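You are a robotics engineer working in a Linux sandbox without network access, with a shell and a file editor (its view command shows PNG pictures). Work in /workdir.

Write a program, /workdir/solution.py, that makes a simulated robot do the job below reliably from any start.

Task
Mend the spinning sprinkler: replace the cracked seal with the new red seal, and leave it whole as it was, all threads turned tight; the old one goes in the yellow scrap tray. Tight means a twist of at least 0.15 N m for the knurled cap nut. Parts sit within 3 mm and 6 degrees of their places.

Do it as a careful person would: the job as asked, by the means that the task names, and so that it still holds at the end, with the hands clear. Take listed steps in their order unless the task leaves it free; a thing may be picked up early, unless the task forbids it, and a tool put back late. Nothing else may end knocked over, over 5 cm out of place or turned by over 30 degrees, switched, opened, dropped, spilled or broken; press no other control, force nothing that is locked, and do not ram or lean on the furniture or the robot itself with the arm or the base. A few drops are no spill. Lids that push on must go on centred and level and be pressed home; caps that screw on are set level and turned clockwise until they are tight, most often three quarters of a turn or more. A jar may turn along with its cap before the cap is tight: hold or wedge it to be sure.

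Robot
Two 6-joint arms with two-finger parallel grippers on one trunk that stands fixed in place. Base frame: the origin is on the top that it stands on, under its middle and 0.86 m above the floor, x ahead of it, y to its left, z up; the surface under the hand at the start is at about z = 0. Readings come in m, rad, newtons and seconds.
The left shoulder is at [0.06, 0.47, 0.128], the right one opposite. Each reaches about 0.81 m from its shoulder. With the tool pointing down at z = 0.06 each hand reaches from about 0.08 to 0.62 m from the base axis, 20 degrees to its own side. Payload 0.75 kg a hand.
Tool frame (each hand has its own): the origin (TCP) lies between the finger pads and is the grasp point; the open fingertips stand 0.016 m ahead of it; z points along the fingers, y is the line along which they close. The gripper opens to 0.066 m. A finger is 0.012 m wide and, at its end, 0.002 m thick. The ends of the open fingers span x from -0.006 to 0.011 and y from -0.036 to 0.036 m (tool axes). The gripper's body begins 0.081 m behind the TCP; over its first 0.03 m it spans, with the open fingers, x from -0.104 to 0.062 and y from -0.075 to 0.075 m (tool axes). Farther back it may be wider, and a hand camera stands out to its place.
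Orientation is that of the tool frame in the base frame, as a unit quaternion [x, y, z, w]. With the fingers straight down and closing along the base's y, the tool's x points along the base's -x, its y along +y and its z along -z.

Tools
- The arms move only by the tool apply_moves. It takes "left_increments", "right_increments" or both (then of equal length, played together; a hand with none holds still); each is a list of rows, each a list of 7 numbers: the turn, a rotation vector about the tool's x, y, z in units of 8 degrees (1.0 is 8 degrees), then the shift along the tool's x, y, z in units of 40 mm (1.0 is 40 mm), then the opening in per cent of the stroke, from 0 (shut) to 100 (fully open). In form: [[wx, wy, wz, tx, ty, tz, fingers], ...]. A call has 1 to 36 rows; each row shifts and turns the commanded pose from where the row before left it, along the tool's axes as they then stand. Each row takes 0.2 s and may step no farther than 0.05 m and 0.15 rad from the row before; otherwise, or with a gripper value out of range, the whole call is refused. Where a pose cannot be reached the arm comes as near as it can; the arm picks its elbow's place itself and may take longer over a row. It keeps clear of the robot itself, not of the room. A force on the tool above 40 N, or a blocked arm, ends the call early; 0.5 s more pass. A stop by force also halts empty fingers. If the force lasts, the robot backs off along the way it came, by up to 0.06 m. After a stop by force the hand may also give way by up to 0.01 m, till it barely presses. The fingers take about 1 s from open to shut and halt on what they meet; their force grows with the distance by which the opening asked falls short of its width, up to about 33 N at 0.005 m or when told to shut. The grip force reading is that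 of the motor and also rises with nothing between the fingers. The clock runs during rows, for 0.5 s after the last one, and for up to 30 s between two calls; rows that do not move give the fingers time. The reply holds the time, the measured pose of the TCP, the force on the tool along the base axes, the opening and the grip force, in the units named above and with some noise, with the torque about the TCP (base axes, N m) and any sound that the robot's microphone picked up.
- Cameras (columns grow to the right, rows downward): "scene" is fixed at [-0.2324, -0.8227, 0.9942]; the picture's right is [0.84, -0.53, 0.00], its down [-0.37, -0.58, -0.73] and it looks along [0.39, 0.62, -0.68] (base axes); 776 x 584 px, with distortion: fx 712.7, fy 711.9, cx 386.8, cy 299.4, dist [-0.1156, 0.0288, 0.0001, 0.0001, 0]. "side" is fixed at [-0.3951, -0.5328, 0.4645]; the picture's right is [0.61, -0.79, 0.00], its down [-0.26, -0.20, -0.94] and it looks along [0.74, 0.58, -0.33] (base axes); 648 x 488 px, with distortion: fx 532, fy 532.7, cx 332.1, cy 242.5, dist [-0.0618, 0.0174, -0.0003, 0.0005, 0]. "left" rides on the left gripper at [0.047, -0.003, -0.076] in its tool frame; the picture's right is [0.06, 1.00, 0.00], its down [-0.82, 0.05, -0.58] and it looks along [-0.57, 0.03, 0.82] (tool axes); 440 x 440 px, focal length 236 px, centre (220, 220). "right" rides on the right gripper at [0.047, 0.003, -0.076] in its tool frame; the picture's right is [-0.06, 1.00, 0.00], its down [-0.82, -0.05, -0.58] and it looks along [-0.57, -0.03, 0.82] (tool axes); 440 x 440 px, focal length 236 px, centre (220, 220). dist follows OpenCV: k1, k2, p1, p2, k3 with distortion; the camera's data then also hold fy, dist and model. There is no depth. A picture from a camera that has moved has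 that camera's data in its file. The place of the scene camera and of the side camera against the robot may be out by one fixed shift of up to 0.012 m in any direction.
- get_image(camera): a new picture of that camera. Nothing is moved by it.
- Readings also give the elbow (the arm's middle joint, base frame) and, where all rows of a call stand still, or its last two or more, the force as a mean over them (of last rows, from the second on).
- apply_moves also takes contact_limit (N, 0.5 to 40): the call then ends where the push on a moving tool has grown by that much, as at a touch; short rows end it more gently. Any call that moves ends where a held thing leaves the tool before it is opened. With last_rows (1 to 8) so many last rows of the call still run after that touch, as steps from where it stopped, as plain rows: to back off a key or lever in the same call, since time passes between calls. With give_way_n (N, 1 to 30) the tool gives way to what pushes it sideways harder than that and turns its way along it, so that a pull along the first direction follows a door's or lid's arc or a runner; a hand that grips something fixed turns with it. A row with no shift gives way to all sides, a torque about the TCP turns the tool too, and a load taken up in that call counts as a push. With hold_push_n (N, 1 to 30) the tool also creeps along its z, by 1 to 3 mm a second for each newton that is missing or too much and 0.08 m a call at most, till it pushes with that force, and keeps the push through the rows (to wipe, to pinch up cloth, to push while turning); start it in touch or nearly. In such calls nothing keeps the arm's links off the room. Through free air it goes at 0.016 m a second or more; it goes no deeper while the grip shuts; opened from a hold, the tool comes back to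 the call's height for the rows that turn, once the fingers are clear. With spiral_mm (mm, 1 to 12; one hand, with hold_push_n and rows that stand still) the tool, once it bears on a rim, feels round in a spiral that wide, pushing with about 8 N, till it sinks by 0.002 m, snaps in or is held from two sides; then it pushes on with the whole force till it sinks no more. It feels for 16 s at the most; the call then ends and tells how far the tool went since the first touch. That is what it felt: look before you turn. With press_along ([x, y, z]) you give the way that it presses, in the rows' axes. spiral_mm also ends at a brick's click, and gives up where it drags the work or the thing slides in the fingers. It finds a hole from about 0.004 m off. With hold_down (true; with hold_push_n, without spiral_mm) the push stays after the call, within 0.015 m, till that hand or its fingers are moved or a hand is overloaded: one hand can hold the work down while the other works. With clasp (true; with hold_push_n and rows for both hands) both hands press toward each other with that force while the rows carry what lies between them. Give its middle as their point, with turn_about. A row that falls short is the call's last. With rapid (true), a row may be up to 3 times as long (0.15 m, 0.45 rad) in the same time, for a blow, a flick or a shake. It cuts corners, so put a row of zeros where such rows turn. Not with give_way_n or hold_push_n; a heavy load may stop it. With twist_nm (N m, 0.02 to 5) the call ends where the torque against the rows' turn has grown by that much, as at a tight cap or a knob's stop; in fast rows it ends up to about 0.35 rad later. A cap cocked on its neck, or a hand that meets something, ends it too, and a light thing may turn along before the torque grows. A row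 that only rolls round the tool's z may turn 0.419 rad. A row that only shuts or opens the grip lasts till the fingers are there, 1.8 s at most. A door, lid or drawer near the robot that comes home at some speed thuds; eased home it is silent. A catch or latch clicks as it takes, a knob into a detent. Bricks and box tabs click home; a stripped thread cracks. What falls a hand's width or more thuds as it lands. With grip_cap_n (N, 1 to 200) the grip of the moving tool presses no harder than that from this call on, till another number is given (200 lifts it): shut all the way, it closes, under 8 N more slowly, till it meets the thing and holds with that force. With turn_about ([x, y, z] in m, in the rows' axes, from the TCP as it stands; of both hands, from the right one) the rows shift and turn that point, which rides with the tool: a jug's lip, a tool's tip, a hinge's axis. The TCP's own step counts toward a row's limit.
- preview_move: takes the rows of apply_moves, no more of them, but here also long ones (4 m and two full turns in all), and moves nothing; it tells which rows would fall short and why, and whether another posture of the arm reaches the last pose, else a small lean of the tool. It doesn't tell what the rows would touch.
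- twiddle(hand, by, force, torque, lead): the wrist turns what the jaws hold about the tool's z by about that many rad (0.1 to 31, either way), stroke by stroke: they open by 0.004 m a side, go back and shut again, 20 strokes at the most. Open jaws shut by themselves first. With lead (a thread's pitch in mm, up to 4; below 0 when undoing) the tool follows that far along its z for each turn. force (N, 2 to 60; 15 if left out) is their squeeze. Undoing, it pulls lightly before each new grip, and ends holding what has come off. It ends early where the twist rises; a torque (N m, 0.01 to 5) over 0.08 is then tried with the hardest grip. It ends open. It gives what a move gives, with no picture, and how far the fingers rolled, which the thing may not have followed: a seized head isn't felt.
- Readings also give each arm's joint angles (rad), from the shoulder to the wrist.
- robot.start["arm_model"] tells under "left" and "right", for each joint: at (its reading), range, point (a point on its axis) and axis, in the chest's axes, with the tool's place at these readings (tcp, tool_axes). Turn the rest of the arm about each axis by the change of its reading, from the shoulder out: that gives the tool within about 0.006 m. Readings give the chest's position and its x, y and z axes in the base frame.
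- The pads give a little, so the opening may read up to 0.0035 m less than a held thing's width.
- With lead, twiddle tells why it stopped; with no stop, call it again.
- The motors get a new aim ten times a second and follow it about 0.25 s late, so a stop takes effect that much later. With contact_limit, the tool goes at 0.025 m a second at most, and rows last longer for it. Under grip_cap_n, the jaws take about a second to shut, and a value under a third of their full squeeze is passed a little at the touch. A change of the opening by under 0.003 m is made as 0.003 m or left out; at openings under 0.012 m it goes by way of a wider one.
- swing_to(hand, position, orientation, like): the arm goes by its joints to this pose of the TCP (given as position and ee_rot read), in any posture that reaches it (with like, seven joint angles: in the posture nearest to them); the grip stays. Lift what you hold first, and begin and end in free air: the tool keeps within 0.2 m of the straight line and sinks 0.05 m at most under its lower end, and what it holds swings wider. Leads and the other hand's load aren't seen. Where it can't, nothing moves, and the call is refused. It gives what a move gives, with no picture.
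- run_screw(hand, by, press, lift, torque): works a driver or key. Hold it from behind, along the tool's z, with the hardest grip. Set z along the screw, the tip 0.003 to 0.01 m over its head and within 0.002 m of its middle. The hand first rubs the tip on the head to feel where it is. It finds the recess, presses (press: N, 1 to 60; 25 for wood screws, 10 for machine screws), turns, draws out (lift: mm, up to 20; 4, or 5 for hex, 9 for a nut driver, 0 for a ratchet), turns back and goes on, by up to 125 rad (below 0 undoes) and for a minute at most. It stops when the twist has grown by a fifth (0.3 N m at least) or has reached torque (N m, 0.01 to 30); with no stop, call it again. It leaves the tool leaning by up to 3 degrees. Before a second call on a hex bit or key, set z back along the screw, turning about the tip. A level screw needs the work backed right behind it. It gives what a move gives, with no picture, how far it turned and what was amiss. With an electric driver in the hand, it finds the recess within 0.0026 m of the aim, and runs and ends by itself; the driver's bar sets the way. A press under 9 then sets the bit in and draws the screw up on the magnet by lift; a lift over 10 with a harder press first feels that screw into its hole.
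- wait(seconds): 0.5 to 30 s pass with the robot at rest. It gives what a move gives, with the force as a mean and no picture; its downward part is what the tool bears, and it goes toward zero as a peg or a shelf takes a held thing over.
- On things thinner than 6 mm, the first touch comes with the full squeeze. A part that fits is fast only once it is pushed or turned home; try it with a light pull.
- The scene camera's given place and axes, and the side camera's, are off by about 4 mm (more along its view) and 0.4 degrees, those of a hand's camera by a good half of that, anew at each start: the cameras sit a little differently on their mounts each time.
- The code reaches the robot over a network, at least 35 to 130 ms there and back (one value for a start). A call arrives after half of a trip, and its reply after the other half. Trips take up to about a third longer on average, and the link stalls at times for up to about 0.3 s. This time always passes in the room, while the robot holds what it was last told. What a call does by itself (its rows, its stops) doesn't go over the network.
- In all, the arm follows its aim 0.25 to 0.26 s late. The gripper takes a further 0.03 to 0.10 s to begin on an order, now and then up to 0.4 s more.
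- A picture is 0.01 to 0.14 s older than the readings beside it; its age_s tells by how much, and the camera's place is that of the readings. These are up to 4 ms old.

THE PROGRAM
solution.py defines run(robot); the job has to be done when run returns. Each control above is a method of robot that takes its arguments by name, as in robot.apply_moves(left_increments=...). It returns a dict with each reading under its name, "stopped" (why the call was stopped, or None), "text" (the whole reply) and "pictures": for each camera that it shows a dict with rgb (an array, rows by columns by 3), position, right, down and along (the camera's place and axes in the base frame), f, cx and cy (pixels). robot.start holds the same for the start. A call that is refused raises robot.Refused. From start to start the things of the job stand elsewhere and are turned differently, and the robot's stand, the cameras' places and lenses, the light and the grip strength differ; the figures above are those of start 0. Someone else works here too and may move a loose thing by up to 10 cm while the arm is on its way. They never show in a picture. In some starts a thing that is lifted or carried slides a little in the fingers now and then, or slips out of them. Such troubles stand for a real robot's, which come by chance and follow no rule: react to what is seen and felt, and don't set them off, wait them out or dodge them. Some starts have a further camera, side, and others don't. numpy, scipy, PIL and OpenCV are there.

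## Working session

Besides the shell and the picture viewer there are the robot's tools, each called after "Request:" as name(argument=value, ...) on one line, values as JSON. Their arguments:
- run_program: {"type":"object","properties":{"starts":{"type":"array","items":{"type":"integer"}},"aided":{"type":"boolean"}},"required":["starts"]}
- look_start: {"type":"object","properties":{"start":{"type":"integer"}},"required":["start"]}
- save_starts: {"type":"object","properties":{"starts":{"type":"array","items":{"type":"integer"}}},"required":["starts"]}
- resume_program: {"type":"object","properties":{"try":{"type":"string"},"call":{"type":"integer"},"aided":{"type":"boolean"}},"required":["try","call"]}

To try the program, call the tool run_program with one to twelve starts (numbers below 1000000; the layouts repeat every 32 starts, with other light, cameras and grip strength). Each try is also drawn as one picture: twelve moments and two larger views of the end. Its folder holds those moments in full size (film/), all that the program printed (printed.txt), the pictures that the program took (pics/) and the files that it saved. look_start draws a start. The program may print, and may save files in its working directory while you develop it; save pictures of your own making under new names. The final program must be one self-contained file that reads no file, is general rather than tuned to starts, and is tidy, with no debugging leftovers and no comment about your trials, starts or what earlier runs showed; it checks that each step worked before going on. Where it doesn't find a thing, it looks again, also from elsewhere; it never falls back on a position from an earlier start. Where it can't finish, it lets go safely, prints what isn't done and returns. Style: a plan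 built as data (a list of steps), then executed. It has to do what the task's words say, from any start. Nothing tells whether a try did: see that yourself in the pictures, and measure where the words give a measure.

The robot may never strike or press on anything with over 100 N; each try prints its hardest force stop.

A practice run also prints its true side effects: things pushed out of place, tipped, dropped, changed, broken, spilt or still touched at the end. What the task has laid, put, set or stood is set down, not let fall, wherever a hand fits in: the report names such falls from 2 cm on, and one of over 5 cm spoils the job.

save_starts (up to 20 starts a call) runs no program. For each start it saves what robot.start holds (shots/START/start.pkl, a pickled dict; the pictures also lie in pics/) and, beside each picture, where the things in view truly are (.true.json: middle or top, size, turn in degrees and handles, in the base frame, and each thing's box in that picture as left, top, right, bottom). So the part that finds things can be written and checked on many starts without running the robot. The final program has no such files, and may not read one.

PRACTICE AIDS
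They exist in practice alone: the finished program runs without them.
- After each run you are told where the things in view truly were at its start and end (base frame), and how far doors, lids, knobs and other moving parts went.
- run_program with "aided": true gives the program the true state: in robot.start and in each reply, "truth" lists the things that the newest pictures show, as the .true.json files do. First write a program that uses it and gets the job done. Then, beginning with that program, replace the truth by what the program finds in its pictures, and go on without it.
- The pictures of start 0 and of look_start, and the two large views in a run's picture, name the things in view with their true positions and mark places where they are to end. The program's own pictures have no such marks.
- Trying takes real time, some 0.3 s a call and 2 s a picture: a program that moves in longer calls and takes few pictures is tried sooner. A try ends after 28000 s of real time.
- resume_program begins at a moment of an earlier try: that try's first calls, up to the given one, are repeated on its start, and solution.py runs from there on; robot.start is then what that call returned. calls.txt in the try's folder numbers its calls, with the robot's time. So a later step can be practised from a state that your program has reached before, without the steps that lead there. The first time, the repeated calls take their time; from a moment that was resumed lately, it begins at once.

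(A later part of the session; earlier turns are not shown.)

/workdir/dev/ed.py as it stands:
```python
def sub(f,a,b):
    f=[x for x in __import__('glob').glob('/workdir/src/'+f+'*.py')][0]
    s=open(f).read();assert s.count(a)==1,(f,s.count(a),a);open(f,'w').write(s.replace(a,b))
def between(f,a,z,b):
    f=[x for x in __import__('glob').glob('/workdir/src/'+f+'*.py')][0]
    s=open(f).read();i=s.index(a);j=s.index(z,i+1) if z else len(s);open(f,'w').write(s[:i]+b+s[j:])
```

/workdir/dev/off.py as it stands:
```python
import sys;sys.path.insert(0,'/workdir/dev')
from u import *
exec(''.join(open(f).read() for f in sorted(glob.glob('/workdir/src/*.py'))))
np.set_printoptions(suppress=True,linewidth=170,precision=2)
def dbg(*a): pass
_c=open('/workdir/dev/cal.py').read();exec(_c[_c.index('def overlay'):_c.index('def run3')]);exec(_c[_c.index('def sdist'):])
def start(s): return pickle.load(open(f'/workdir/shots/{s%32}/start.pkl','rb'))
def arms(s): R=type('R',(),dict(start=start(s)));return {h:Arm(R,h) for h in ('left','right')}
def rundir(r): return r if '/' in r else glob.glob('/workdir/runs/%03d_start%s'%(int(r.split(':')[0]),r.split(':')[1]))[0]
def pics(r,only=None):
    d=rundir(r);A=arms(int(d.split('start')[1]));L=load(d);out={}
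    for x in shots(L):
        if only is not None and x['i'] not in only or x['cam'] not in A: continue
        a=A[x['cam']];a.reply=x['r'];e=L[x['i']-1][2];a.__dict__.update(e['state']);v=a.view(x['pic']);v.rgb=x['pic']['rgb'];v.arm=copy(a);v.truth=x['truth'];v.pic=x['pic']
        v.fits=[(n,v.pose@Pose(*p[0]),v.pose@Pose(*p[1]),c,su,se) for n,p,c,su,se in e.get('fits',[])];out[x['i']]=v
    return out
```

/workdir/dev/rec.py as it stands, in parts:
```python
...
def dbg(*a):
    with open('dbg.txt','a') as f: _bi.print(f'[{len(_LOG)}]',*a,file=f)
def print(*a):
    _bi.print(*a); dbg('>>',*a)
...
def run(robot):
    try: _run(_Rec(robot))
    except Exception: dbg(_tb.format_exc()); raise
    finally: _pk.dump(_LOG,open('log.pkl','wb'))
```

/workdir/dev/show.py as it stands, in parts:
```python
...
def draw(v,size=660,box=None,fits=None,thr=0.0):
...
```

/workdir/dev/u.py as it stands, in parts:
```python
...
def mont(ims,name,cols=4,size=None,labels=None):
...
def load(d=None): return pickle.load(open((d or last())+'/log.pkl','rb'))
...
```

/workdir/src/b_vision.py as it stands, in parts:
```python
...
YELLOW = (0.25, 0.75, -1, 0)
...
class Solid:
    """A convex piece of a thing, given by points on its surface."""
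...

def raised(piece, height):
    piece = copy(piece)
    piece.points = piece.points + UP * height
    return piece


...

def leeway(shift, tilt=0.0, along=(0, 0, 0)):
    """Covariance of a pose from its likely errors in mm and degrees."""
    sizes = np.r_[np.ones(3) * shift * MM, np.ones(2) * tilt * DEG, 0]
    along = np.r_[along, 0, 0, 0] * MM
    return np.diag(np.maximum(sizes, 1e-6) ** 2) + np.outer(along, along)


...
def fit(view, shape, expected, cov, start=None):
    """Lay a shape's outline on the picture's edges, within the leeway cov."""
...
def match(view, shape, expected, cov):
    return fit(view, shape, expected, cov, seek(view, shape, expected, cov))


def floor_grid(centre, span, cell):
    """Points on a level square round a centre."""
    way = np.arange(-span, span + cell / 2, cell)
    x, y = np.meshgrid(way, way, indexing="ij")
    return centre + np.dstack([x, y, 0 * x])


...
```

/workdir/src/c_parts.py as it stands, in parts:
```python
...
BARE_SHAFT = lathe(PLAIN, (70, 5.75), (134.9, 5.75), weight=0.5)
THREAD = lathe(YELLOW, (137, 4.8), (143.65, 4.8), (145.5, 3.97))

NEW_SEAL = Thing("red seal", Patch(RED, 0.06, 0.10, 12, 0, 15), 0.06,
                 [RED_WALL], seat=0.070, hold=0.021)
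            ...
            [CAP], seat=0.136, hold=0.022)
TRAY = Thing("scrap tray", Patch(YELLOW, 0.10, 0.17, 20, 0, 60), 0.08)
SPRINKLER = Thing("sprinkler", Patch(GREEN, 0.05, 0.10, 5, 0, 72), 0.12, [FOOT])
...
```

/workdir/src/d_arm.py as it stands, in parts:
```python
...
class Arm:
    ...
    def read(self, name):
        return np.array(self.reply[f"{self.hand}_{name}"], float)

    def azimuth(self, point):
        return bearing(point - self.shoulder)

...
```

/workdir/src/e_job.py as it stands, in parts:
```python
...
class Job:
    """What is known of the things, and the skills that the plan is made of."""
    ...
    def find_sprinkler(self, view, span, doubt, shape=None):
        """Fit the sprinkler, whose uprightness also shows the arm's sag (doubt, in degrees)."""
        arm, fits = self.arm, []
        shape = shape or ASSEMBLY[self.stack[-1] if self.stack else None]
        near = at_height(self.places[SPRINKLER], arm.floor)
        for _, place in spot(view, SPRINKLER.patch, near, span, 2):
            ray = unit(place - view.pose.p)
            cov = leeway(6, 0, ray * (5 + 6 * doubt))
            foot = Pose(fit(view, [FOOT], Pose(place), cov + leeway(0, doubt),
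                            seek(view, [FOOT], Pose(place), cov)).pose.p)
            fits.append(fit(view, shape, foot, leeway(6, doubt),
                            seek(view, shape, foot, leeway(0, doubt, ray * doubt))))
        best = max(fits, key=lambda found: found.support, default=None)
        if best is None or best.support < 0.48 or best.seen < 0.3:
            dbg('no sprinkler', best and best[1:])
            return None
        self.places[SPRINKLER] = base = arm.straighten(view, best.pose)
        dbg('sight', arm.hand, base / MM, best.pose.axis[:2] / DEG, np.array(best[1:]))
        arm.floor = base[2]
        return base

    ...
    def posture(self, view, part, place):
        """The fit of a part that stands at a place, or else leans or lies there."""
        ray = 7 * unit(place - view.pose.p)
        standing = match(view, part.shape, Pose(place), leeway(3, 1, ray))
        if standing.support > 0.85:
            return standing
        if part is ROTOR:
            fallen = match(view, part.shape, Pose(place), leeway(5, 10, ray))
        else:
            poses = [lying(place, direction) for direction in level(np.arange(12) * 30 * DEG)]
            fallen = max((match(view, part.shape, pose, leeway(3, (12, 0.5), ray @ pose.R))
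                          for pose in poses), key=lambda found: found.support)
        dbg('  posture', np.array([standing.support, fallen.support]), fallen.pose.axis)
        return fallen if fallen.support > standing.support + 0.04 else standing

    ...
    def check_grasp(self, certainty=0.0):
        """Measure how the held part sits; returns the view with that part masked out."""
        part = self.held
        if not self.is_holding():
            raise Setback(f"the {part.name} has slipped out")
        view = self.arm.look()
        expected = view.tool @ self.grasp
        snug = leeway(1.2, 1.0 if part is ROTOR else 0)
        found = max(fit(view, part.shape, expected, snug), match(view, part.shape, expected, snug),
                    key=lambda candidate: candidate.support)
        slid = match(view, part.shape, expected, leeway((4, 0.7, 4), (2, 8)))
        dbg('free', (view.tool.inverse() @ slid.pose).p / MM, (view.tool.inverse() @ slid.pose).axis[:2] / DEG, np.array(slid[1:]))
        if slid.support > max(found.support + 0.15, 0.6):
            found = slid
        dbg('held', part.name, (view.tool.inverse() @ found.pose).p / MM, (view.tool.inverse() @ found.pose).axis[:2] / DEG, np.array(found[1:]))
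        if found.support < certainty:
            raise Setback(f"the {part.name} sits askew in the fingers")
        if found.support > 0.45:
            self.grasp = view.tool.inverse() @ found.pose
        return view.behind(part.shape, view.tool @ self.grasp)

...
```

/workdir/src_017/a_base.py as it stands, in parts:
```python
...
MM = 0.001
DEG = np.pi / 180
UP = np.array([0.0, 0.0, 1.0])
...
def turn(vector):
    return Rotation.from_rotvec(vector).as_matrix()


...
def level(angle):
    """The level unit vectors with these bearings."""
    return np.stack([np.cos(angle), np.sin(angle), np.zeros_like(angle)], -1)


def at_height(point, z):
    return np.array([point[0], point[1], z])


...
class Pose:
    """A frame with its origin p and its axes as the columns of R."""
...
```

Request:
run_program(starts=[21,8,10,27,28,29,30,31,6], aided=true)

```text
start 21: the program crashed; ended at 299 s after 176 calls; force stops 0; side effects: none; picture: runs/018_start21/film.png
truly, at the start (base frame, m): sprinkler foot middle [0.164, 0.037, 0.073], turned 73.0 degrees; red seal middle [0.101, -0.146, 0.011], turned 84.0 degrees; sprinkler rotor middle [0.176, 0.032, 0.125], turned 73.0 degrees; knurled cap nut middle [0.169, 0.036, 0.149], turned 73.0 degrees; cracked seal middle [0.169, 0.036, 0.077], turned 73.0 degrees; spares dish middle [0.101, -0.146, 0.004], turned 84.0 degrees; yellow scrap tray middle [0.002, 0.215, 0.014], turned 99.0 degrees
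truly, at the end (base frame, m): sprinkler foot middle [0.164, 0.039, 0.073], turned 75.0 degrees; red seal middle [0.101, -0.146, 0.011], turned 84.0 degrees; sprinkler rotor middle [0.319, 0.279, 0.041], turned 109.0 degrees; knurled cap nut middle [0.34, 0.449, 0.013], turned -47.0 degrees; cracked seal middle [-0.003, 0.226, 0.011], turned 103.0 degrees; yellow scrap tray top [0.002, 0.215, 0.004], turned 99.0 degrees; spares dish middle [0.101, -0.146, 0.004], turned 84.0 degrees; yellow scrap tray middle [0.002, 0.215, 0.014], turned 99.0 degrees
put the cracked seal in the scrap tray: the scrap tray is no longer where it was
Traceback (most recent call last):
  File "solution.py", line 1499, in run
    try: _run(_Rec(robot))
         ~~~~^^^^^^^^^^^^^
  File "solution.py", line 1457, in run
    if not carry_out(job, step, robot.Refused):
           ~~~~~~~~~^^^^^^^^^^^^^^^^^^^^^^^^^^
  File "solution.py", line 1446, in carry_out
    step.skill(job, *step.arguments)
    ~~~~~~~~~~^^^^^^^^^^^^^^^^^^^^^^
  File "solution.py", line 1336, in slide_on
    heading = self.grip_on_spindle(part) if part in self.stack else self.line_up(part)
                                                                    ~~~~~~~~~~~~^^^^^^
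  File "solution.py", line 1297, in line_up
    self.pick_up(part, self.places[SPRINKLER])
    ~~~~~~~~~~~~^^^^^^^^^^^^^^^^^^^^^^^^^^^^^^
  File "solution.py", line 1165, in pick_up
    if self.lift(part, self.locate(part, destination)):
       ~~~~~~~~~^^^^^^^^^^^^^^^^^^^^^^^^^^^^^^^^^^^^^^
  File "solution.py", line 1141, in lift
    heading, lean, release = self.stance_for(part, pose)
                             ~~~~~~~~~~~~~~~^^^^^^^^^^^^
  File "solution.py", line 886, in stance_for
    stance, gap = self.roomiest(place, clear or stances)
                  ~~~~~~~~~~~~~^^^^^^^^^^^^^^^^^^^^^^^^^
  File "solution.py", line 857, in roomiest
    dbg('stance', np.array(stances[best]) / DEG - np.eye(len(stances[0]))[0] * arm.azimuth(place) / DEG, round(gaps[best], 3))
                  ~~~~~~~~~~~~~~~~~~~~~~~~^~~~~
TypeError: unsupported operand type(s) for /: 'NoneType' and 'float'

start 8: the program crashed; ended at 285 s after 191 calls; force stops 0; side effects: none; picture: runs/018_start8/film.png
truly, at the start (base frame, m): sprinkler foot middle [0.341, -0.043, 0.073], turned -88.0 degrees; red seal middle [0.04, 0.128, 0.011], turned -115.0 degrees; sprinkler rotor middle [0.327, -0.042, 0.125], turned -88.0 degrees; knurled cap nut middle [0.336, -0.043, 0.149], turned -88.0 degrees; cracked seal middle [0.336, -0.043, 0.077], turned -88.0 degrees; yellow scrap tray top [0.307, -0.236, 0.004], turned -76.0 degrees; yellow scrap tray middle [0.307, -0.236, 0.014], turned -76.0 degrees; sprinkler leaflet middle [0.591, -0.221, 0.133], turned -101.0 degrees; spares dish middle [0.04, 0.128, 0.004], turned -115.0 degrees
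truly, at the end (base frame, m): sprinkler foot middle [0.339, -0.043, 0.073], turned -86.0 degrees; red seal middle [0.04, 0.128, 0.011], turned -115.0 degrees; sprinkler rotor middle [0.076, -0.233, 0.041], turned -55.0 degrees; knurled cap nut middle [0.456, -0.068, 0.013], turned -116.0 degrees; cracked seal middle [0.285, -0.241, 0.011], turned -95.0 degrees; yellow scrap tray top [0.307, -0.236, 0.004], turned -76.0 degrees; spares dish middle [0.04, 0.128, 0.004], turned -115.0 degrees; yellow scrap tray middle [0.307, -0.236, 0.014], turned -76.0 degrees; sprinkler leaflet middle [0.591, -0.221, 0.133], turned -101.0 degrees
unscrew the cap nut and set it aside: the fingers missed the cap nut
lift off the rotor and set it aside: the right arm was stopped: stopped in row 15 (right hand): the held thing left the tool; the commanded pose is now the measured one
Traceback (most recent call last):
  File "solution.py", line 1499, in run
    try: _run(_Rec(robot))
         ~~~~^^^^^^^^^^^^^
  File "solution.py", line 1457, in run
    if not carry_out(job, step, robot.Refused):
           ~~~~~~~~~^^^^^^^^^^^^^^^^^^^^^^^^^^
  File "solution.py", line 1446, in carry_out
    step.skill(job, *step.arguments)
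    ~~~~~~~~~~^^^^^^^^^^^^^^^^^^^^^^
  File "solution.py", line 1336, in slide_on
    heading = self.grip_on_spindle(part) if part in self.stack else self.line_up(part)
                                                                    ~~~~~~~~~~~~^^^^^^
  File "solution.py", line 1297, in line_up
    self.pick_up(part, self.places[SPRINKLER])
    ~~~~~~~~~~~~^^^^^^^^^^^^^^^^^^^^^^^^^^^^^^
  File "solution.py", line 1165, in pick_up
    if self.lift(part, self.locate(part, destination)):
       ~~~~~~~~~^^^^^^^^^^^^^^^^^^^^^^^^^^^^^^^^^^^^^^
  File "solution.py", line 1141, in lift
    heading, lean, release = self.stance_for(part, pose)
                             ~~~~~~~~~~~~~~~^^^^^^^^^^^^
  File "solution.py", line 886, in stance_for
    stance, gap = self.roomiest(place, clear or stances)
                  ~~~~~~~~~~~~~^^^^^^^^^^^^^^^^^^^^^^^^^
  File "solution.py", line 857, in roomiest
    dbg('stance', np.array(stances[best]) / DEG - np.eye(len(stances[0]))[0] * arm.azimuth(place) / DEG, round(gaps[best], 3))
                  ~~~~~~~~~~~~~~~~~~~~~~~~^~~~~
TypeError: unsupported operand type(s) for /: 'NoneType' and 'float'

start 10: the program crashed; ended at 280 s after 184 calls; force stops 0; side effects: none; picture: runs/018_start10/film.png
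truly, at the start (base frame, m): sprinkler foot middle [0.158, -0.092, 0.073], turned -93.0 degrees; red seal middle [0.24, 0.083, 0.011], turned -57.0 degrees; sprinkler rotor middle [0.145, -0.089, 0.125], turned -93.0 degrees; knurled cap nut middle [0.152, -0.091, 0.149], turned -93.0 degrees; cracked seal middle [0.152, -0.091, 0.077], turned -93.0 degrees; yellow scrap tray top [0.222, -0.27, 0.004], turned -111.0 degrees; sprinkler leaflet middle [0.61, -0.227, 0.133], turned -96.0 degrees; yellow scrap tray middle [0.222, -0.27, 0.014], turned -111.0 degrees
truly, at the end (base frame, m): sprinkler foot middle [0.157, -0.094, 0.073], turned -93.0 degrees; red seal middle [0.24, 0.083, 0.011], turned -57.0 degrees; sprinkler rotor middle [0.33, -0.451, 0.041], turned -160.0 degrees; knurled cap nut middle [-0.039, -0.252, 0.013], turned 91.0 degrees; cracked seal middle [0.214, -0.291, 0.011], turned -95.0 degrees; yellow scrap tray top [0.222, -0.269, 0.004], turned -111.0 degrees; spares dish middle [0.24, 0.083, 0.004], turned -57.0 degrees; yellow scrap tray middle [0.222, -0.269, 0.014], turned -111.0 degrees; sprinkler leaflet middle [0.61, -0.227, 0.133], turned -96.0 degrees
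put the cracked seal in the scrap tray: the right arm was stopped: stopped in row 10 (right hand): the held thing left the tool; the commanded pose is now the measured one
Traceback (most recent call last):
  File "solution.py", line 1499, in run
    try: _run(_Rec(robot))
         ~~~~^^^^^^^^^^^^^
  File "solution.py", line 1457, in run
    if not carry_out(job, step, robot.Refused):
           ~~~~~~~~~^^^^^^^^^^^^^^^^^^^^^^^^^^
  File "solution.py", line 1446, in carry_out
    step.skill(job, *step.arguments)
    ~~~~~~~~~~^^^^^^^^^^^^^^^^^^^^^^
  File "solution.py", line 1336, in slide_on
    heading = self.grip_on_spindle(part) if part in self.stack else self.line_up(part)
                                                                    ~~~~~~~~~~~~^^^^^^
  File "solution.py", line 1297, in line_up
    self.pick_up(part, self.places[SPRINKLER])
    ~~~~~~~~~~~~^^^^^^^^^^^^^^^^^^^^^^^^^^^^^^
  File "solution.py", line 1165, in pick_up
    if self.lift(part, self.locate(part, destination)):
       ~~~~~~~~~^^^^^^^^^^^^^^^^^^^^^^^^^^^^^^^^^^^^^^
  File "solution.py", line 1141, in lift
    heading, lean, release = self.stance_for(part, pose)
                             ~~~~~~~~~~~~~~~^^^^^^^^^^^^
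  File "solution.py", line 886, in stance_for
    stance, gap = self.roomiest(place, clear or stances)
                  ~~~~~~~~~~~~~^^^^^^^^^^^^^^^^^^^^^^^^^
  File "solution.py", line 857, in roomiest
    dbg('stance', np.array(stances[best]) / DEG - np.eye(len(stances[0]))[0] * arm.azimuth(place) / DEG, round(gaps[best], 3))
                  ~~~~~~~~~~~~~~~~~~~~~~~~^~~~~
TypeError: unsupported operand type(s) for /: 'NoneType' and 'float'

start 27: the program crashed; ended at 268 s after 178 calls; force stops 0; side effects: none; picture: runs/018_start27/film.png
truly, at the start (base frame, m): sprinkler foot middle [0.151, -0.06, 0.073], turned -93.0 degrees; red seal middle [0.118, 0.16, 0.011], turned -71.0 degrees; sprinkler rotor middle [0.137, -0.058, 0.125], turned -93.0 degrees; knurled cap nut middle [0.145, -0.06, 0.149], turned -93.0 degrees; cracked seal middle [0.145, -0.06, 0.077], turned -93.0 degrees; yellow scrap tray top [0.154, -0.26, 0.004], turned -113.0 degrees; sprinkler leaflet middle [0.508, -0.29, 0.133], turned -93.0 degrees; yellow scrap tray middle [0.154, -0.26, 0.014], turned -113.0 degrees
truly, at the end (base frame, m): sprinkler foot middle [0.151, -0.061, 0.073], turned -93.0 degrees; red seal middle [0.118, 0.16, 0.011], turned -71.0 degrees; sprinkler rotor middle [-0.046, -0.259, 0.041], turned -5.0 degrees; knurled cap nut middle [0.31, -0.287, 0.013], turned -155.0 degrees; cracked seal middle [0.153, -0.269, 0.011], turned -92.0 degrees; yellow scrap tray top [0.154, -0.26, 0.004], turned -113.0 degrees; spares dish middle [0.118, 0.16, 0.004], turned -71.0 degrees; sprinkler leaflet middle [0.508, -0.29, 0.133], turned -93.0 degrees; yellow scrap tray middle [0.154, -0.26, 0.014], turned -113.0 degrees
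Traceback (most recent call last):
  File "solution.py", line 1499, in run
    try: _run(_Rec(robot))
         ~~~~^^^^^^^^^^^^^
  File "solution.py", line 1457, in run
    if not carry_out(job, step, robot.Refused):
           ~~~~~~~~~^^^^^^^^^^^^^^^^^^^^^^^^^^
  File "solution.py", line 1446, in carry_out
    step.skill(job, *step.arguments)
    ~~~~~~~~~~^^^^^^^^^^^^^^^^^^^^^^
  File "solution.py", line 1336, in slide_on
    heading = self.grip_on_spindle(part) if part in self.stack else self.line_up(part)
                                                                    ~~~~~~~~~~~~^^^^^^
  File "solution.py", line 1297, in line_up
    self.pick_up(part, self.places[SPRINKLER])
    ~~~~~~~~~~~~^^^^^^^^^^^^^^^^^^^^^^^^^^^^^^
  File "solution.py", line 1165, in pick_up
    if self.lift(part, self.locate(part, destination)):
       ~~~~~~~~~^^^^^^^^^^^^^^^^^^^^^^^^^^^^^^^^^^^^^^
  File "solution.py", line 1141, in lift
    heading, lean, release = self.stance_for(part, pose)
                             ~~~~~~~~~~~~~~~^^^^^^^^^^^^
  File "solution.py", line 886, in stance_for
    stance, gap = self.roomiest(place, clear or stances)
                  ~~~~~~~~~~~~~^^^^^^^^^^^^^^^^^^^^^^^^^
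  File "solution.py", line 857, in roomiest
    dbg('stance', np.array(stances[best]) / DEG - np.eye(len(stances[0]))[0] * arm.azimuth(place) / DEG, round(gaps[best], 3))
                  ~~~~~~~~~~~~~~~~~~~~~~~~^~~~~
TypeError: unsupported operand type(s) for /: 'NoneType' and 'float'

start 28: the program crashed; ended at 290 s after 182 calls; force stops 0; side effects: none; picture: runs/018_start28/film.png
truly, at the start (base frame, m): sprinkler foot middle [0.324, 0.004, 0.073], turned -84.0 degrees; red seal middle [0.168, 0.079, 0.011], turned -100.0 degrees; sprinkler rotor middle [0.311, 0.004, 0.125], turned -84.0 degrees; knurled cap nut middle [0.319, 0.004, 0.149], turned -84.0 degrees; cracked seal middle [0.319, 0.004, 0.077], turned -84.0 degrees; yellow scrap tray top [0.152, -0.133, 0.004], turned -108.0 degrees; sprinkler leaflet middle [0.45, -0.346, 0.133], turned -100.0 degrees; yellow scrap tray middle [0.152, -0.133, 0.014], turned -108.0 degrees; spares dish middle [0.168, 0.079, 0.004], turned -100.0 degrees
truly, at the end (base frame, m): sprinkler foot middle [0.322, 0.002, 0.073], turned -81.0 degrees; red seal middle [0.168, 0.079, 0.011], turned -100.0 degrees; sprinkler rotor middle [-0.043, -0.205, 0.041], turned -129.0 degrees; knurled cap nut middle [0.185, -0.279, 0.013], turned -99.0 degrees; cracked seal middle [0.139, -0.152, 0.011], turned -69.0 degrees; yellow scrap tray top [0.152, -0.133, 0.004], turned -108.0 degrees; spares dish middle [0.168, 0.079, 0.004], turned -100.0 degrees; yellow scrap tray middle [0.152, -0.133, 0.014], turned -108.0 degrees
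Traceback (most recent call last):
  File "solution.py", line 1499, in run
    try: _run(_Rec(robot))
         ~~~~^^^^^^^^^^^^^
  File "solution.py", line 1457, in run
    if not carry_out(job, step, robot.Refused):
           ~~~~~~~~~^^^^^^^^^^^^^^^^^^^^^^^^^^
  File "solution.py", line 1446, in carry_out
    step.skill(job, *step.arguments)
    ~~~~~~~~~~^^^^^^^^^^^^^^^^^^^^^^
  File "solution.py", line 1336, in slide_on
    heading = self.grip_on_spindle(part) if part in self.stack else self.line_up(part)
                                                                    ~~~~~~~~~~~~^^^^^^
  File "solution.py", line 1297, in line_up
    self.pick_up(part, self.places[SPRINKLER])
    ~~~~~~~~~~~~^^^^^^^^^^^^^^^^^^^^^^^^^^^^^^
  File "solution.py", line 1165, in pick_up
    if self.lift(part, self.locate(part, destination)):
       ~~~~~~~~~^^^^^^^^^^^^^^^^^^^^^^^^^^^^^^^^^^^^^^
  File "solution.py", line 1141, in lift
    heading, lean, release = self.stance_for(part, pose)
                             ~~~~~~~~~~~~~~~^^^^^^^^^^^^
  File "solution.py", line 886, in stance_for
    stance, gap = self.roomiest(place, clear or stances)
                  ~~~~~~~~~~~~~^^^^^^^^^^^^^^^^^^^^^^^^^
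  File "solution.py", line 857, in roomiest
    dbg('stance', np.array(stances[best]) / DEG - np.eye(len(stances[0]))[0] * arm.azimuth(place) / DEG, round(gaps[best], 3))
                  ~~~~~~~~~~~~~~~~~~~~~~~~^~~~~
TypeError: unsupported operand type(s) for /: 'NoneType' and 'float'

start 29: the program crashed; ended at 290 s after 180 calls; force stops 0; side effects: none; picture: runs/018_start29/film.png
truly, at the start (base frame, m): sprinkler foot middle [0.325, -0.029, 0.073], turned -47.0 degrees; red seal middle [0.136, 0.115, 0.011], turned -86.0 degrees; sprinkler rotor middle [0.314, -0.037, 0.125], turned -47.0 degrees; knurled cap nut middle [0.321, -0.033, 0.149], turned -47.0 degrees; cracked seal middle [0.321, -0.033, 0.077], turned -47.0 degrees; yellow scrap tray top [0.063, -0.168, 0.004], turned -68.0 degrees; spares dish middle [0.136, 0.115, 0.004], turned -86.0 degrees; sprinkler leaflet middle [0.588, -0.217, 0.133], turned -94.0 degrees; yellow scrap tray middle [0.063, -0.168, 0.014], turned -68.0 degrees
truly, at the end (base frame, m): sprinkler foot middle [0.324, -0.029, 0.073], turned -46.0 degrees; red seal middle [0.136, 0.115, 0.011], turned -86.0 degrees; sprinkler rotor middle [0.232, -0.295, 0.041], turned -54.0 degrees; knurled cap nut middle [-0.046, -0.257, 0.013], turned -135.0 degrees; cracked seal middle [0.278, -0.451, 0.007], turned -15.0 degrees; yellow scrap tray top [0.063, -0.168, 0.004], turned -68.0 degrees; yellow scrap tray middle [0.063, -0.168, 0.014], turned -68.0 degrees; sprinkler leaflet middle [0.588, -0.217, 0.133], turned -94.0 degrees; spares dish middle [0.136, 0.115, 0.004], turned -86.0 degrees
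put the cracked seal in the scrap tray: the scrap tray is no longer where it was
put the cracked seal in the scrap tray: the scrap tray is no longer where it was
Traceback (most recent call last):
  File "solution.py", line 1499, in run
    try: _run(_Rec(robot))
         ~~~~^^^^^^^^^^^^^
  File "solution.py", line 1457, in run
    if not carry_out(job, step, robot.Refused):
           ~~~~~~~~~^^^^^^^^^^^^^^^^^^^^^^^^^^
  File "solution.py", line 1446, in carry_out
    step.skill(job, *step.arguments)
    ~~~~~~~~~~^^^^^^^^^^^^^^^^^^^^^^
  File "solution.py", line 1281, in scrap
    self.pick_up(part, self.places[TRAY])
    ~~~~~~~~~~~~^^^^^^^^^^^^^^^^^^^^^^^^^
  File "solution.py", line 1165, in pick_up
    if self.lift(part, self.locate(part, destination)):
       ~~~~~~~~~^^^^^^^^^^^^^^^^^^^^^^^^^^^^^^^^^^^^^^
  File "solution.py", line 1149, in lift
    heading, lean, release = self.stance_for(part, pose)
                             ~~~~~~~~~~~~~~~^^^^^^^^^^^^
  File "solution.py", line 886, in stance_for
    stance, gap = self.roomiest(place, clear or stances)
                  ~~~~~~~~~~~~~^^^^^^^^^^^^^^^^^^^^^^^^^
  File "solution.py", line 857, in roomiest
    dbg('stance', np.array(stances[best]) / DEG - np.eye(len(stances[0]))[0] * arm.azimuth(place) / DEG, round(gaps[best], 3))
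                  ~~~~~~~~~~~~~~~~~~~~~~~~^~~~~
TypeError: unsupported operand type(s) for /: 'NoneType' and 'float'

start 30: the program crashed; ended at 298 s after 189 calls; force stops 0; side effects: none; picture: runs/018_start30/film.png
truly, at the start (base frame, m): sprinkler foot middle [0.353, 0.012, 0.073], turned -90.0 degrees; red seal middle [0.208, 0.163, 0.011], turned -79.0 degrees; sprinkler rotor middle [0.34, 0.013, 0.125], turned -90.0 degrees; knurled cap nut middle [0.348, 0.012, 0.149], turned -90.0 degrees; cracked seal middle [0.348, 0.012, 0.077], turned -90.0 degrees; yellow scrap tray top [0.112, -0.122, 0.004], turned -113.0 degrees; spares dish middle [0.208, 0.163, 0.004], turned -79.0 degrees; sprinkler leaflet middle [0.593, -0.263, 0.133], turned -95.0 degrees; yellow scrap tray middle [0.112, -0.122, 0.014], turned -113.0 degrees
truly, at the end (base frame, m): sprinkler foot middle [0.353, 0.012, 0.073], turned -90.0 degrees; red seal middle [0.208, 0.163, 0.011], turned -79.0 degrees; sprinkler rotor middle [0.335, 0.326, 0.041], turned -62.0 degrees; knurled cap nut middle [0.084, 0.21, 0.013], turned 161.0 degrees; cracked seal middle [0.112, -0.132, 0.011], turned -116.0 degrees; yellow scrap tray top [0.112, -0.121, 0.004], turned -113.0 degrees; spares dish middle [0.208, 0.163, 0.004], turned -79.0 degrees; yellow scrap tray middle [0.112, -0.121, 0.014], turned -113.0 degrees; sprinkler leaflet middle [0.593, -0.263, 0.133], turned -95.0 degrees
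unscrew the cap nut and set it aside: the sprinkler is no longer where it was
Traceback (most recent call last):
  File "solution.py", line 1499, in run
    try: _run(_Rec(robot))
         ~~~~^^^^^^^^^^^^^
  File "solution.py", line 1457, in run
    if not carry_out(job, step, robot.Refused):
           ~~~~~~~~~^^^^^^^^^^^^^^^^^^^^^^^^^^
  File "solution.py", line 1446, in carry_out
    step.skill(job, *step.arguments)
    ~~~~~~~~~~^^^^^^^^^^^^^^^^^^^^^^
  File "solution.py", line 1336, in slide_on
    heading = self.grip_on_spindle(part) if part in self.stack else self.line_up(part)
                                                                    ~~~~~~~~~~~~^^^^^^
  File "solution.py", line 1297, in line_up
    self.pick_up(part, self.places[SPRINKLER])
    ~~~~~~~~~~~~^^^^^^^^^^^^^^^^^^^^^^^^^^^^^^
  File "solution.py", line 1165, in pick_up
    if self.lift(part, self.locate(part, destination)):
       ~~~~~~~~~^^^^^^^^^^^^^^^^^^^^^^^^^^^^^^^^^^^^^^
  File "solution.py", line 1141, in lift
    heading, lean, release = self.stance_for(part, pose)
                             ~~~~~~~~~~~~~~~^^^^^^^^^^^^
  File "solution.py", line 886, in stance_for
    stance, gap = self.roomiest(place, clear or stances)
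                  ~~~~~~~~~~~~~^^^^^^^^^^^^^^^^^^^^^^^^^
  File "solution.py", line 857, in roomiest
    dbg('stance', np.array(stances[best]) / DEG - np.eye(len(stances[0]))[0] * arm.azimuth(place) / DEG, round(gaps[best], 3))
                  ~~~~~~~~~~~~~~~~~~~~~~~~^~~~~
TypeError: unsupported operand type(s) for /: 'NoneType' and 'float'

start 31: the program crashed; ended at 270 s after 169 calls; force stops 0; side effects: none; picture: runs/018_start31/film.png
truly, at the start (base frame, m): sprinkler foot middle [0.304, 0.117, 0.073], turned -75.0 degrees; red seal middle [0.037, 0.126, 0.011], turned -73.0 degrees; sprinkler rotor middle [0.29, 0.115, 0.125], turned -75.0 degrees; knurled cap nut middle [0.299, 0.116, 0.149], turned -75.0 degrees; cracked seal middle [0.299, 0.116, 0.077], turned -75.0 degrees; yellow scrap tray top [0.152, -0.067, 0.004], turned -59.0 degrees; sprinkler leaflet middle [0.547, -0.353, 0.133], turned -98.0 degrees
truly, at the end (base frame, m): sprinkler foot middle [0.304, 0.117, 0.073], turned -75.0 degrees; red seal middle [0.037, 0.126, 0.011], turned -73.0 degrees; sprinkler rotor middle [0.335, 0.383, 0.041], turned -35.0 degrees; knurled cap nut middle [0.0, 0.248, 0.013], turned 102.0 degrees; cracked seal middle [0.142, -0.054, 0.011], turned -101.0 degrees; yellow scrap tray top [0.152, -0.069, 0.004], turned -59.0 degrees; spares dish middle [0.037, 0.126, 0.004], turned -73.0 degrees; yellow scrap tray middle [0.152, -0.069, 0.014], turned -59.0 degrees; sprinkler leaflet middle [0.547, -0.353, 0.133], turned -98.0 degrees
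Traceback (most recent call last):
  File "solution.py", line 1499, in run
    try: _run(_Rec(robot))
         ~~~~^^^^^^^^^^^^^
  File "solution.py", line 1457, in run
    if not carry_out(job, step, robot.Refused):
           ~~~~~~~~~^^^^^^^^^^^^^^^^^^^^^^^^^^
  File "solution.py", line 1446, in carry_out
    step.skill(job, *step.arguments)
    ~~~~~~~~~~^^^^^^^^^^^^^^^^^^^^^^
  File "solution.py", line 1336, in slide_on
    heading = self.grip_on_spindle(part) if part in self.stack else self.line_up(part)
                                                                    ~~~~~~~~~~~~^^^^^^
  File "solution.py", line 1297, in line_up
    self.pick_up(part, self.places[SPRINKLER])
    ~~~~~~~~~~~~^^^^^^^^^^^^^^^^^^^^^^^^^^^^^^
  File "solution.py", line 1165, in pick_up
    if self.lift(part, self.locate(part, destination)):
       ~~~~~~~~~^^^^^^^^^^^^^^^^^^^^^^^^^^^^^^^^^^^^^^
  File "solution.py", line 1141, in lift
    heading, lean, release = self.stance_for(part, pose)
                             ~~~~~~~~~~~~~~~^^^^^^^^^^^^
  File "solution.py", line 886, in stance_for
    stance, gap = self.roomiest(place, clear or stances)
                  ~~~~~~~~~~~~~^^^^^^^^^^^^^^^^^^^^^^^^^
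  File "solution.py", line 857, in roomiest
    dbg('stance', np.array(stances[best]) / DEG - np.eye(len(stances[0]))[0] * arm.azimuth(place) / DEG, round(gaps[best], 3))
                  ~~~~~~~~~~~~~~~~~~~~~~~~^~~~~
TypeError: unsupported operand type(s) for /: 'NoneType' and 'float'

start 6: the program crashed; ended at 278 s after 181 calls; force stops 0; side effects: none; picture: runs/018_start6/film.png
truly, at the start (base frame, m): sprinkler foot middle [0.175, -0.053, 0.073], turned -74.0 degrees; red seal middle [0.228, 0.131, 0.011], turned -90.0 degrees; sprinkler rotor middle [0.162, -0.056, 0.125], turned -74.0 degrees; knurled cap nut middle [0.17, -0.055, 0.149], turned -74.0 degrees; cracked seal middle [0.17, -0.055, 0.077], turned -74.0 degrees; yellow scrap tray top [0.175, -0.267, 0.004], turned -54.0 degrees; sprinkler leaflet middle [0.438, -0.153, 0.133], turned -103.0 degrees; yellow scrap tray middle [0.175, -0.267, 0.014], turned -54.0 degrees
truly, at the end (base frame, m): sprinkler foot middle [0.175, -0.053, 0.073], turned -74.0 degrees; red seal middle [0.228, 0.131, 0.011], turned -90.0 degrees; sprinkler rotor middle [0.319, -0.454, 0.041], turned -146.0 degrees; knurled cap nut middle [-0.014, -0.231, 0.013], turned 105.0 degrees; cracked seal middle [0.161, -0.274, 0.011], turned -85.0 degrees; yellow scrap tray top [0.175, -0.266, 0.004], turned -54.0 degrees; spares dish middle [0.228, 0.131, 0.004], turned -90.0 degrees; yellow scrap tray middle [0.175, -0.266, 0.014], turned -54.0 degrees; sprinkler leaflet middle [0.438, -0.153, 0.133], turned -103.0 degrees
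Traceback (most recent call last):
  File "solution.py", line 1499, in run
    try: _run(_Rec(robot))
         ~~~~^^^^^^^^^^^^^
  File "solution.py", line 1457, in run
    if not carry_out(job, step, robot.Refused):
           ~~~~~~~~~^^^^^^^^^^^^^^^^^^^^^^^^^^
  File "solution.py", line 1446, in carry_out
    step.skill(job, *step.arguments)
    ~~~~~~~~~~^^^^^^^^^^^^^^^^^^^^^^
  File "solution.py", line 1336, in slide_on
    heading = self.grip_on_spindle(part) if part in self.stack else self.line_up(part)
                                                                    ~~~~~~~~~~~~^^^^^^
  File "solution.py", line 1297, in line_up
    self.pick_up(part, self.places[SPRINKLER])
    ~~~~~~~~~~~~^^^^^^^^^^^^^^^^^^^^^^^^^^^^^^
  File "solution.py", line 1165, in pick_up
    if self.lift(part, self.locate(part, destination)):
       ~~~~~~~~~^^^^^^^^^^^^^^^^^^^^^^^^^^^^^^^^^^^^^^
  File "solution.py", line 1141, in lift
    heading, lean, release = self.stance_for(part, pose)
                             ~~~~~~~~~~~~~~~^^^^^^^^^^^^
  File "solution.py", line 886, in stance_for
    stance, gap = self.roomiest(place, clear or stances)
                  ~~~~~~~~~~~~~^^^^^^^^^^^^^^^^^^^^^^^^^
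  File "solution.py", line 857, in roomiest
    dbg('stance', np.array(stances[best]) / DEG - np.eye(len(stances[0]))[0] * arm.azimuth(place) / DEG, round(gaps[best], 3))
                  ~~~~~~~~~~~~~~~~~~~~~~~~^~~~~
TypeError: unsupported operand type(s) for /: 'NoneType' and 'float'
```

```bash
cd /workdir && cat > /tmp/e.py <<'EOF'
exec(open('/workdir/dev/ed.py').read())
sub('e',"np.array(stances[best]) / DEG - np.eye(len(stances[0]))[0] * arm.azimuth(place) / DEG,","np.array(stances[best], float) / DEG - np.eye(len(stances[0]))[0] * arm.azimuth(place) / DEG,")
s=open('/workdir/dev/rec.py').read()
s=s.replace("    except Exception: dbg(_tb.format_exc()); raise\n","    except Exception: dbg(_tb.format_exc()); raise SystemExit('CRASH '+_tb.format_exc()[-120:])\n")
open('/workdir/dev/rec.py','w').write(s)
EOF
python3 /tmp/e.py; for s in 21 29; do awk '/===== put the cracked/{f=1} /===== fit/{f=0} f' runs/018_start$s/dbg.txt | grep -E "tray|>>|stance" | cut -c1-150 | head -12; echo; done; grep -B7 -A3 ">> unscrew" runs/018_start8/dbg.txt | cut -c1-150;  grep -B9 -A3 ">> unscrew" runs/018_start30/dbg.txt | cut -c1-150
```

```text
[128] ===== put the cracked seal in the scrap tray 218.9
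[144] find scrap tray [0.85 0.44 0.36] [  2.   236.     0.58] [0. 0.]
[144] stance [-54.   0.] 0.036
[146] find scrap tray [0.87 0.39] [ 28.   222.     0.58] [0. 0.]
[146] >> put the cracked seal in the scrap tray: the scrap tray is no longer where it was
[146] ===== put the cracked seal in the scrap tray 249.8
[150] find scrap tray [0.9  0.4  0.34] [  2.   232.     0.58] [0. 0.]
[150] stance [58.  0.] 0.035
[153] find scrap tray [0.67 0.46 0.41 0.4 ] [  8.   222.     0.58] [0. 0.]
[153] stance [60.  0.] 0.038
[170] find scrap tray [0.82 0.39 0.36 0.33] [  6.   220.     0.58] [0. 0.]
[171] in tray [(np.float32(0.49658787), array([-0.  ,  0.23,  0.  ]))]

[131] ===== put the cracked seal in the scrap tray 204.2
[146] find scrap tray [0.82 0.41 0.35] [  68.  -170.    -2.5] [0. 0.]
[146] stance [-56.   4.] 0.037
[148] find scrap tray [0.85 0.34 0.34] [  38.  -172.    -2.5] [0. 0.]
[148] >> put the cracked seal in the scrap tray: the scrap tray is no longer where it was
[148] ===== put the cracked seal in the scrap tray 233.1
[152] find scrap tray [0.82 0.41 0.34] [  68.  -174.    -2.5] [0. 0.]
[152] stance [-56.   4.] 0.037
[155] find scrap tray [0.88 0.36] [  42.  -168.    -2.5] [0. 0.]
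[155] >> put the cracked seal in the scrap tray: the scrap tray is no longer where it was
[155] ===== put the cracked seal in the scrap tray 246.4
[156] stance [94.  4.] 0.004

[82]    creep [2.   0.   0.24] 181.9 [-1.6 -3.6 -6.3] [ 0.31 -0.06  0.05]
[83]    creep [2.1  0.2  1.66] 185.6 [-3.5 -5.  -6.7] [ 0.32 -0.12 -0.01]
[84]    creep [ 2.6   0.4  -5.43] 180.8 [ -9.2 -15.7  -6.7] [ 0.31 -0.13 -0.04]
[88] TRUE sprfoo 339 -43 0 -86 0 | sprrot 326 -42 84 -86 0 | capnut 456 -68 0 -116 0 | crasea 334 -43 70 -86 0 |
[88] sight right [332.19 -41.81   3.89] [0.06 0.09] [0.77 0.83]
[88] on spindle cap nut [-0.08 -0.12 11.95] [0.2 0.7]
[95] grip cap nut 0.0 25.1
[95] >> unscrew the cap nut and set it aside: the fingers missed the cap nut
[95] ===== unscrew the cap nut and set it aside 151.2
[103] sight right [332.3  -41.49   4.5 ] [ 0. -0.] [0.74 1.  ]
[103] on spindle cap nut [ 0.18  0.18 22.87] [0.18 0.71]
[8] sight left [345.24  18.83  -2.68] [0.93 1.77] [0.78 0.77]
[12] sight right [355.3    0.51  -1.55] [-1.5  -1.21] [0.85 0.66]
[12] find scrap tray [] None None
[12] find scrap tray [0.69 0.52 0.46 0.45 0.41] [ 102.   -144.     -1.55] [0. 0.]
[12] find red seal [1.] [205.09 154.26  -0.21] [ 0.02 -0.07]
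[14] find scrap tray [0.76 0.36 0.33] [ 104.   -118.     -1.55] [0. 0.]
[14] ===== unscrew the cap nut and set it aside 21.3
[20] sight right [347.35  14.27   1.31] [ 1.05 -0.26] [0.83 0.84]
[24] sight right [346.69  15.21   0.87] [0.07 0.19] [0.84 0.78]
[24] >> unscrew the cap nut and set it aside: the sprinkler is no longer where it was
[24] ===== unscrew the cap nut and set it aside 33.8
[36] sight left [345.47  13.04   2.35] [ 0.91 -0.15] [0.76 0.83]
[41] sight left [346.15  11.63   2.69] [ 0.24 -0.19] [0.87 0.89]
```

```bash
cd /workdir && python3 - <<'EOF'
import json,glob
for t in json.load(open(glob.glob('shots/0/pics/*scene*.true.json')[0])) if isinstance(json.load(open(glob.glob('shots/0/pics/*scene*.true.json')[0])),list) else json.load(open(glob.glob('shots/0/pics/*scene*.true.json')[0])).values(): print(str(t)[:330])
EOF
cat > /tmp/e.py <<'EOF'
exec(open('/workdir/dev/ed.py').read())
sub('b','def leeway(shift, tilt=0.0, along=(0, 0, 0)):','def leeway(shift, tilt=0.0, along=(0, 0, 0), spin=0.0):')
sub('b','np.ones(2) * tilt * DEG, 0]','np.ones(2) * tilt * DEG, spin * DEG]')
sub('b','def raised(','''def box(tint, side, height, rounding):
    """A square Solid with rounded corners (mm)."""
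    spokes = level((np.arange(24) + 0.5) * 15 * DEG)
    rim = np.sign(spokes) * (side / 2 - rounding) + spokes * rounding
    return Solid(tint, np.vstack([rim, rim + UP * height]) * MM)


def raised(''')
sub('c','''(145.5, 3.97))
''','''(145.5, 3.97))
TRAY_WALL = box(YELLOW, 110, 28, 4)
''')
sub('c','''0, 60), 0.08)''','''0, 60), 0.08, [TRAY_WALL])''')
sub('e','''        standing = match(view''','''        if part is TRAY:
            poses = [Pose(place, turn(UP * angle * DEG)) for angle in (0, 30, 60)]
            return best_of(match(view, part.shape, pose, leeway((14, 14, 2), 1, ray @ pose.R, 10))
                           for pose in poses)
        standing = match(view''')
sub('e','''            fallen = max((match(view, part.shape, pose, leeway(3, (12, 0.5), ray @ pose.R))
                          for pose in poses), key=lambda found: found.support)''','''            fallen = best_of(match(view, part.shape, pose, leeway(3, (12, 0.5), ray @ pose.R))
                             for pose in poses)''')
sub('e','''        found = max(fit(view, part.shape, expected, snug), match(view, part.shape, expected, snug),
                    key=lambda candidate: candidate.support)''','''        found = best_of(method(view, part.shape, expected, snug) for method in (fit, match))''')
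sub('e','''        best = max(fits, key=lambda found: found.support, default=None)
''','''        best = best_of(fits)
''')
sub('b','def floor_grid(','''def best_of(fits):
    return max(fits, key=lambda found: found.support, default=None)


def floor_grid(''')
EOF
python3 /tmp/e.py; cat > /tmp/tr.py <<'EOF'
exec(open('/workdir/dev/off.py').read())
exec(open('/workdir/dev/show.py').read().split("if __name__")[0].split('\n',2)[2])
import re
ims=[];lab=[]
for d in sorted(glob.glob('/workdir/runs/01[78]_start*')):
    F=re.findall(r'\[(\d+)\] find scrap tray \[[^]]+\] \[([^]]+)\]',open(d+'/dbg.txt').read())
    P=pics(d,[int(f[0]) for f in F]);print(d[-7:],end=' ')
    for c,p in F:
        v=P.get(int(c))
        if v is None or int(c)<20: continue
        T=[t for t in v.truth or [] if 'tray' in t['name'] and 'centre' in t]
        f=Job.posture(None,v,TRAY,np.array(p.split(),float)*MM)
        e=(f.pose.p-at_height(T[0]['centre'],v.arm.floor))/MM
        print(f'| h{int(v.pose.p[2]*100)} {f.support:.2f} {f.seen:.2f}',np.rint(e).astype(int),end='')
        if d[-2:] in('21','29') and len(ims)<6 and '018' in d and v.pose.p[2]<.2 or len(ims)<2: ims.append(draw(v,440,None,[(['TRAY_WALL'],0,f.pose,0,f.support,f.seen)]));lab.append(d[-2:]+':'+c)
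    print()
mont(ims,'/workdir/v.png',3,None,lab)
EOF
python3 /tmp/tr.py
```

```text
0.0
[{'name': 'sprinkler foot', 'centre': [0.227, -0.047, 0.073], 'size': [0.144, 0.155, 0.146], 'yaw': -63.0, 'tilt': 0, 'foot_top_z': [0.0, 0.146], 'box': [330, 320, 402, 386]}, {'name': 'red seal', 'centre': [0.211, 0.13, 0.011], 'size': [0.029, 0.028, 0.014], 'yaw': -109.0, 'tilt': 0, 'foot_top_z': [0.004, 0.018], 'box': [310, 2
start15 | h31 0.76 0.99 [-8 10 -6]| h15 0.85 0.74 [-6 10 -4]| h31 0.91 1.00 [-8 10 -6]
start16 | h30 0.68 0.99 [ 4  6 -4]| h15 0.94 0.78 [ 3  5 -7]| h30 0.81 1.00 [-1  3  1]
start17 | h30 0.64 1.00 [-5 -2 -2]| h15 0.68 0.75 [-1 -4  1]| h31 0.80 1.00 [-4 -2 -5]
start18 | h31 0.77 0.94 [-6  2 -6]| h15 0.61 0.45 [ -5 -33  -4]| h31 0.80 1.00 [-6 -2 -7]
start19 | h30 0.80 0.95 [ 5  6 -5]| h15 0.93 0.71 [ 5 10 -8]| h30 0.81 1.00 [ 6  7 -5]
start20 | h31 0.79 0.89 [-4  6 -4]| h15 0.63 0.54 [-14 -17  -3]| h30 0.90 1.00 [-5 -1  4]
start21 | h31 0.75 0.90 [3 7 3]| h15 0.71 0.74 [ 4  6 -2]| h31 0.80 1.00 [3 7 3]
start22 | h31 0.77 0.91 [ 5  3 -5]| h15 0.88 0.70 [ 2 -2 -1]| h30 0.82 1.00 [ 3 -4 -8]
start23 | h31 0.77 0.89 [-7  1 -5]| h15 0.82 0.70 [-2 -3 -1]| h31 0.91 1.00 [-6  2 -6]
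start24 | h31 0.78 0.99 [ 9 -2 -7]| h15 0.92 0.74 [ 8  0 -5]| h31 0.91 1.00 [ 8 -3 -8]
start25 | h31 0.77 0.99 [-11  12  -4]| h15 0.95 0.72 [-6 14 -8]| h30 0.93 1.00 [-11  13  -5]
start26 | h31 0.84 1.00 [-2 -4 -5]| h15 0.94 0.78 [-3 -4 -4]| h31 0.91 1.00 [-6 -4  3]
start10 | h32 0.77 0.97 [-2  6 -4]| h16 0.84 0.72 [-2  7 -4]| h31 0.85 1.00 [-1  5 -4]
start21 | h31 0.73 0.94 [ 4  6 -6]| h15 0.79 0.71 [ 4  6 -2]| h31 0.76 0.90 [ 4  7 -5]| h15 0.82 0.76 [ 4  6 -2]| h31 0.84 1.00 [2 6 2]
start27 | h31 0.79 0.90 [ 0  9 -5]| h16 0.80 0.70 [ 1 13 -7]| h31 0.93 1.00 [ 0  9 -7]
start28 | h30 0.83 0.90 [  9  -8 -17]| h14 0.55 0.41 [ -4 -42  -4]| h30 0.79 1.00 [ 7 -6 -4]| h30 0.79 1.00 [ 6 -8 -5]
start29 | h30 0.76 1.00 [-1  7 -6]| h15 0.78 0.45 [-22   0  -5]| h30 0.77 0.89 [-1  8 -5]| h15 0.90 0.75 [-2  9 -5]| h30 0.91 1.00 [0 8 5]
start30 | h31 0.66 1.00 [-2  4 -5]| h14 0.75 0.75 [-2  5 -4]| h31 0.70 1.00 [-1  4 -4]
start31 | h31 0.81 0.90 [-3  0 -4]| h15 0.59 0.46 [-20  33  -2]| h30 0.91 1.00 [-8 -3  1]
_start6 | h31 0.74 0.97 [-5  5 -4]| h15 0.85 0.76 [-4  3 -1]| h31 0.88 1.00 [-4  4 -4]
_start8 | h31 0.78 1.00 [-5  3 -7]| h15 0.88 0.75 [-4  0 -2]| h31 0.95 1.00 [-5  3 -7]
```

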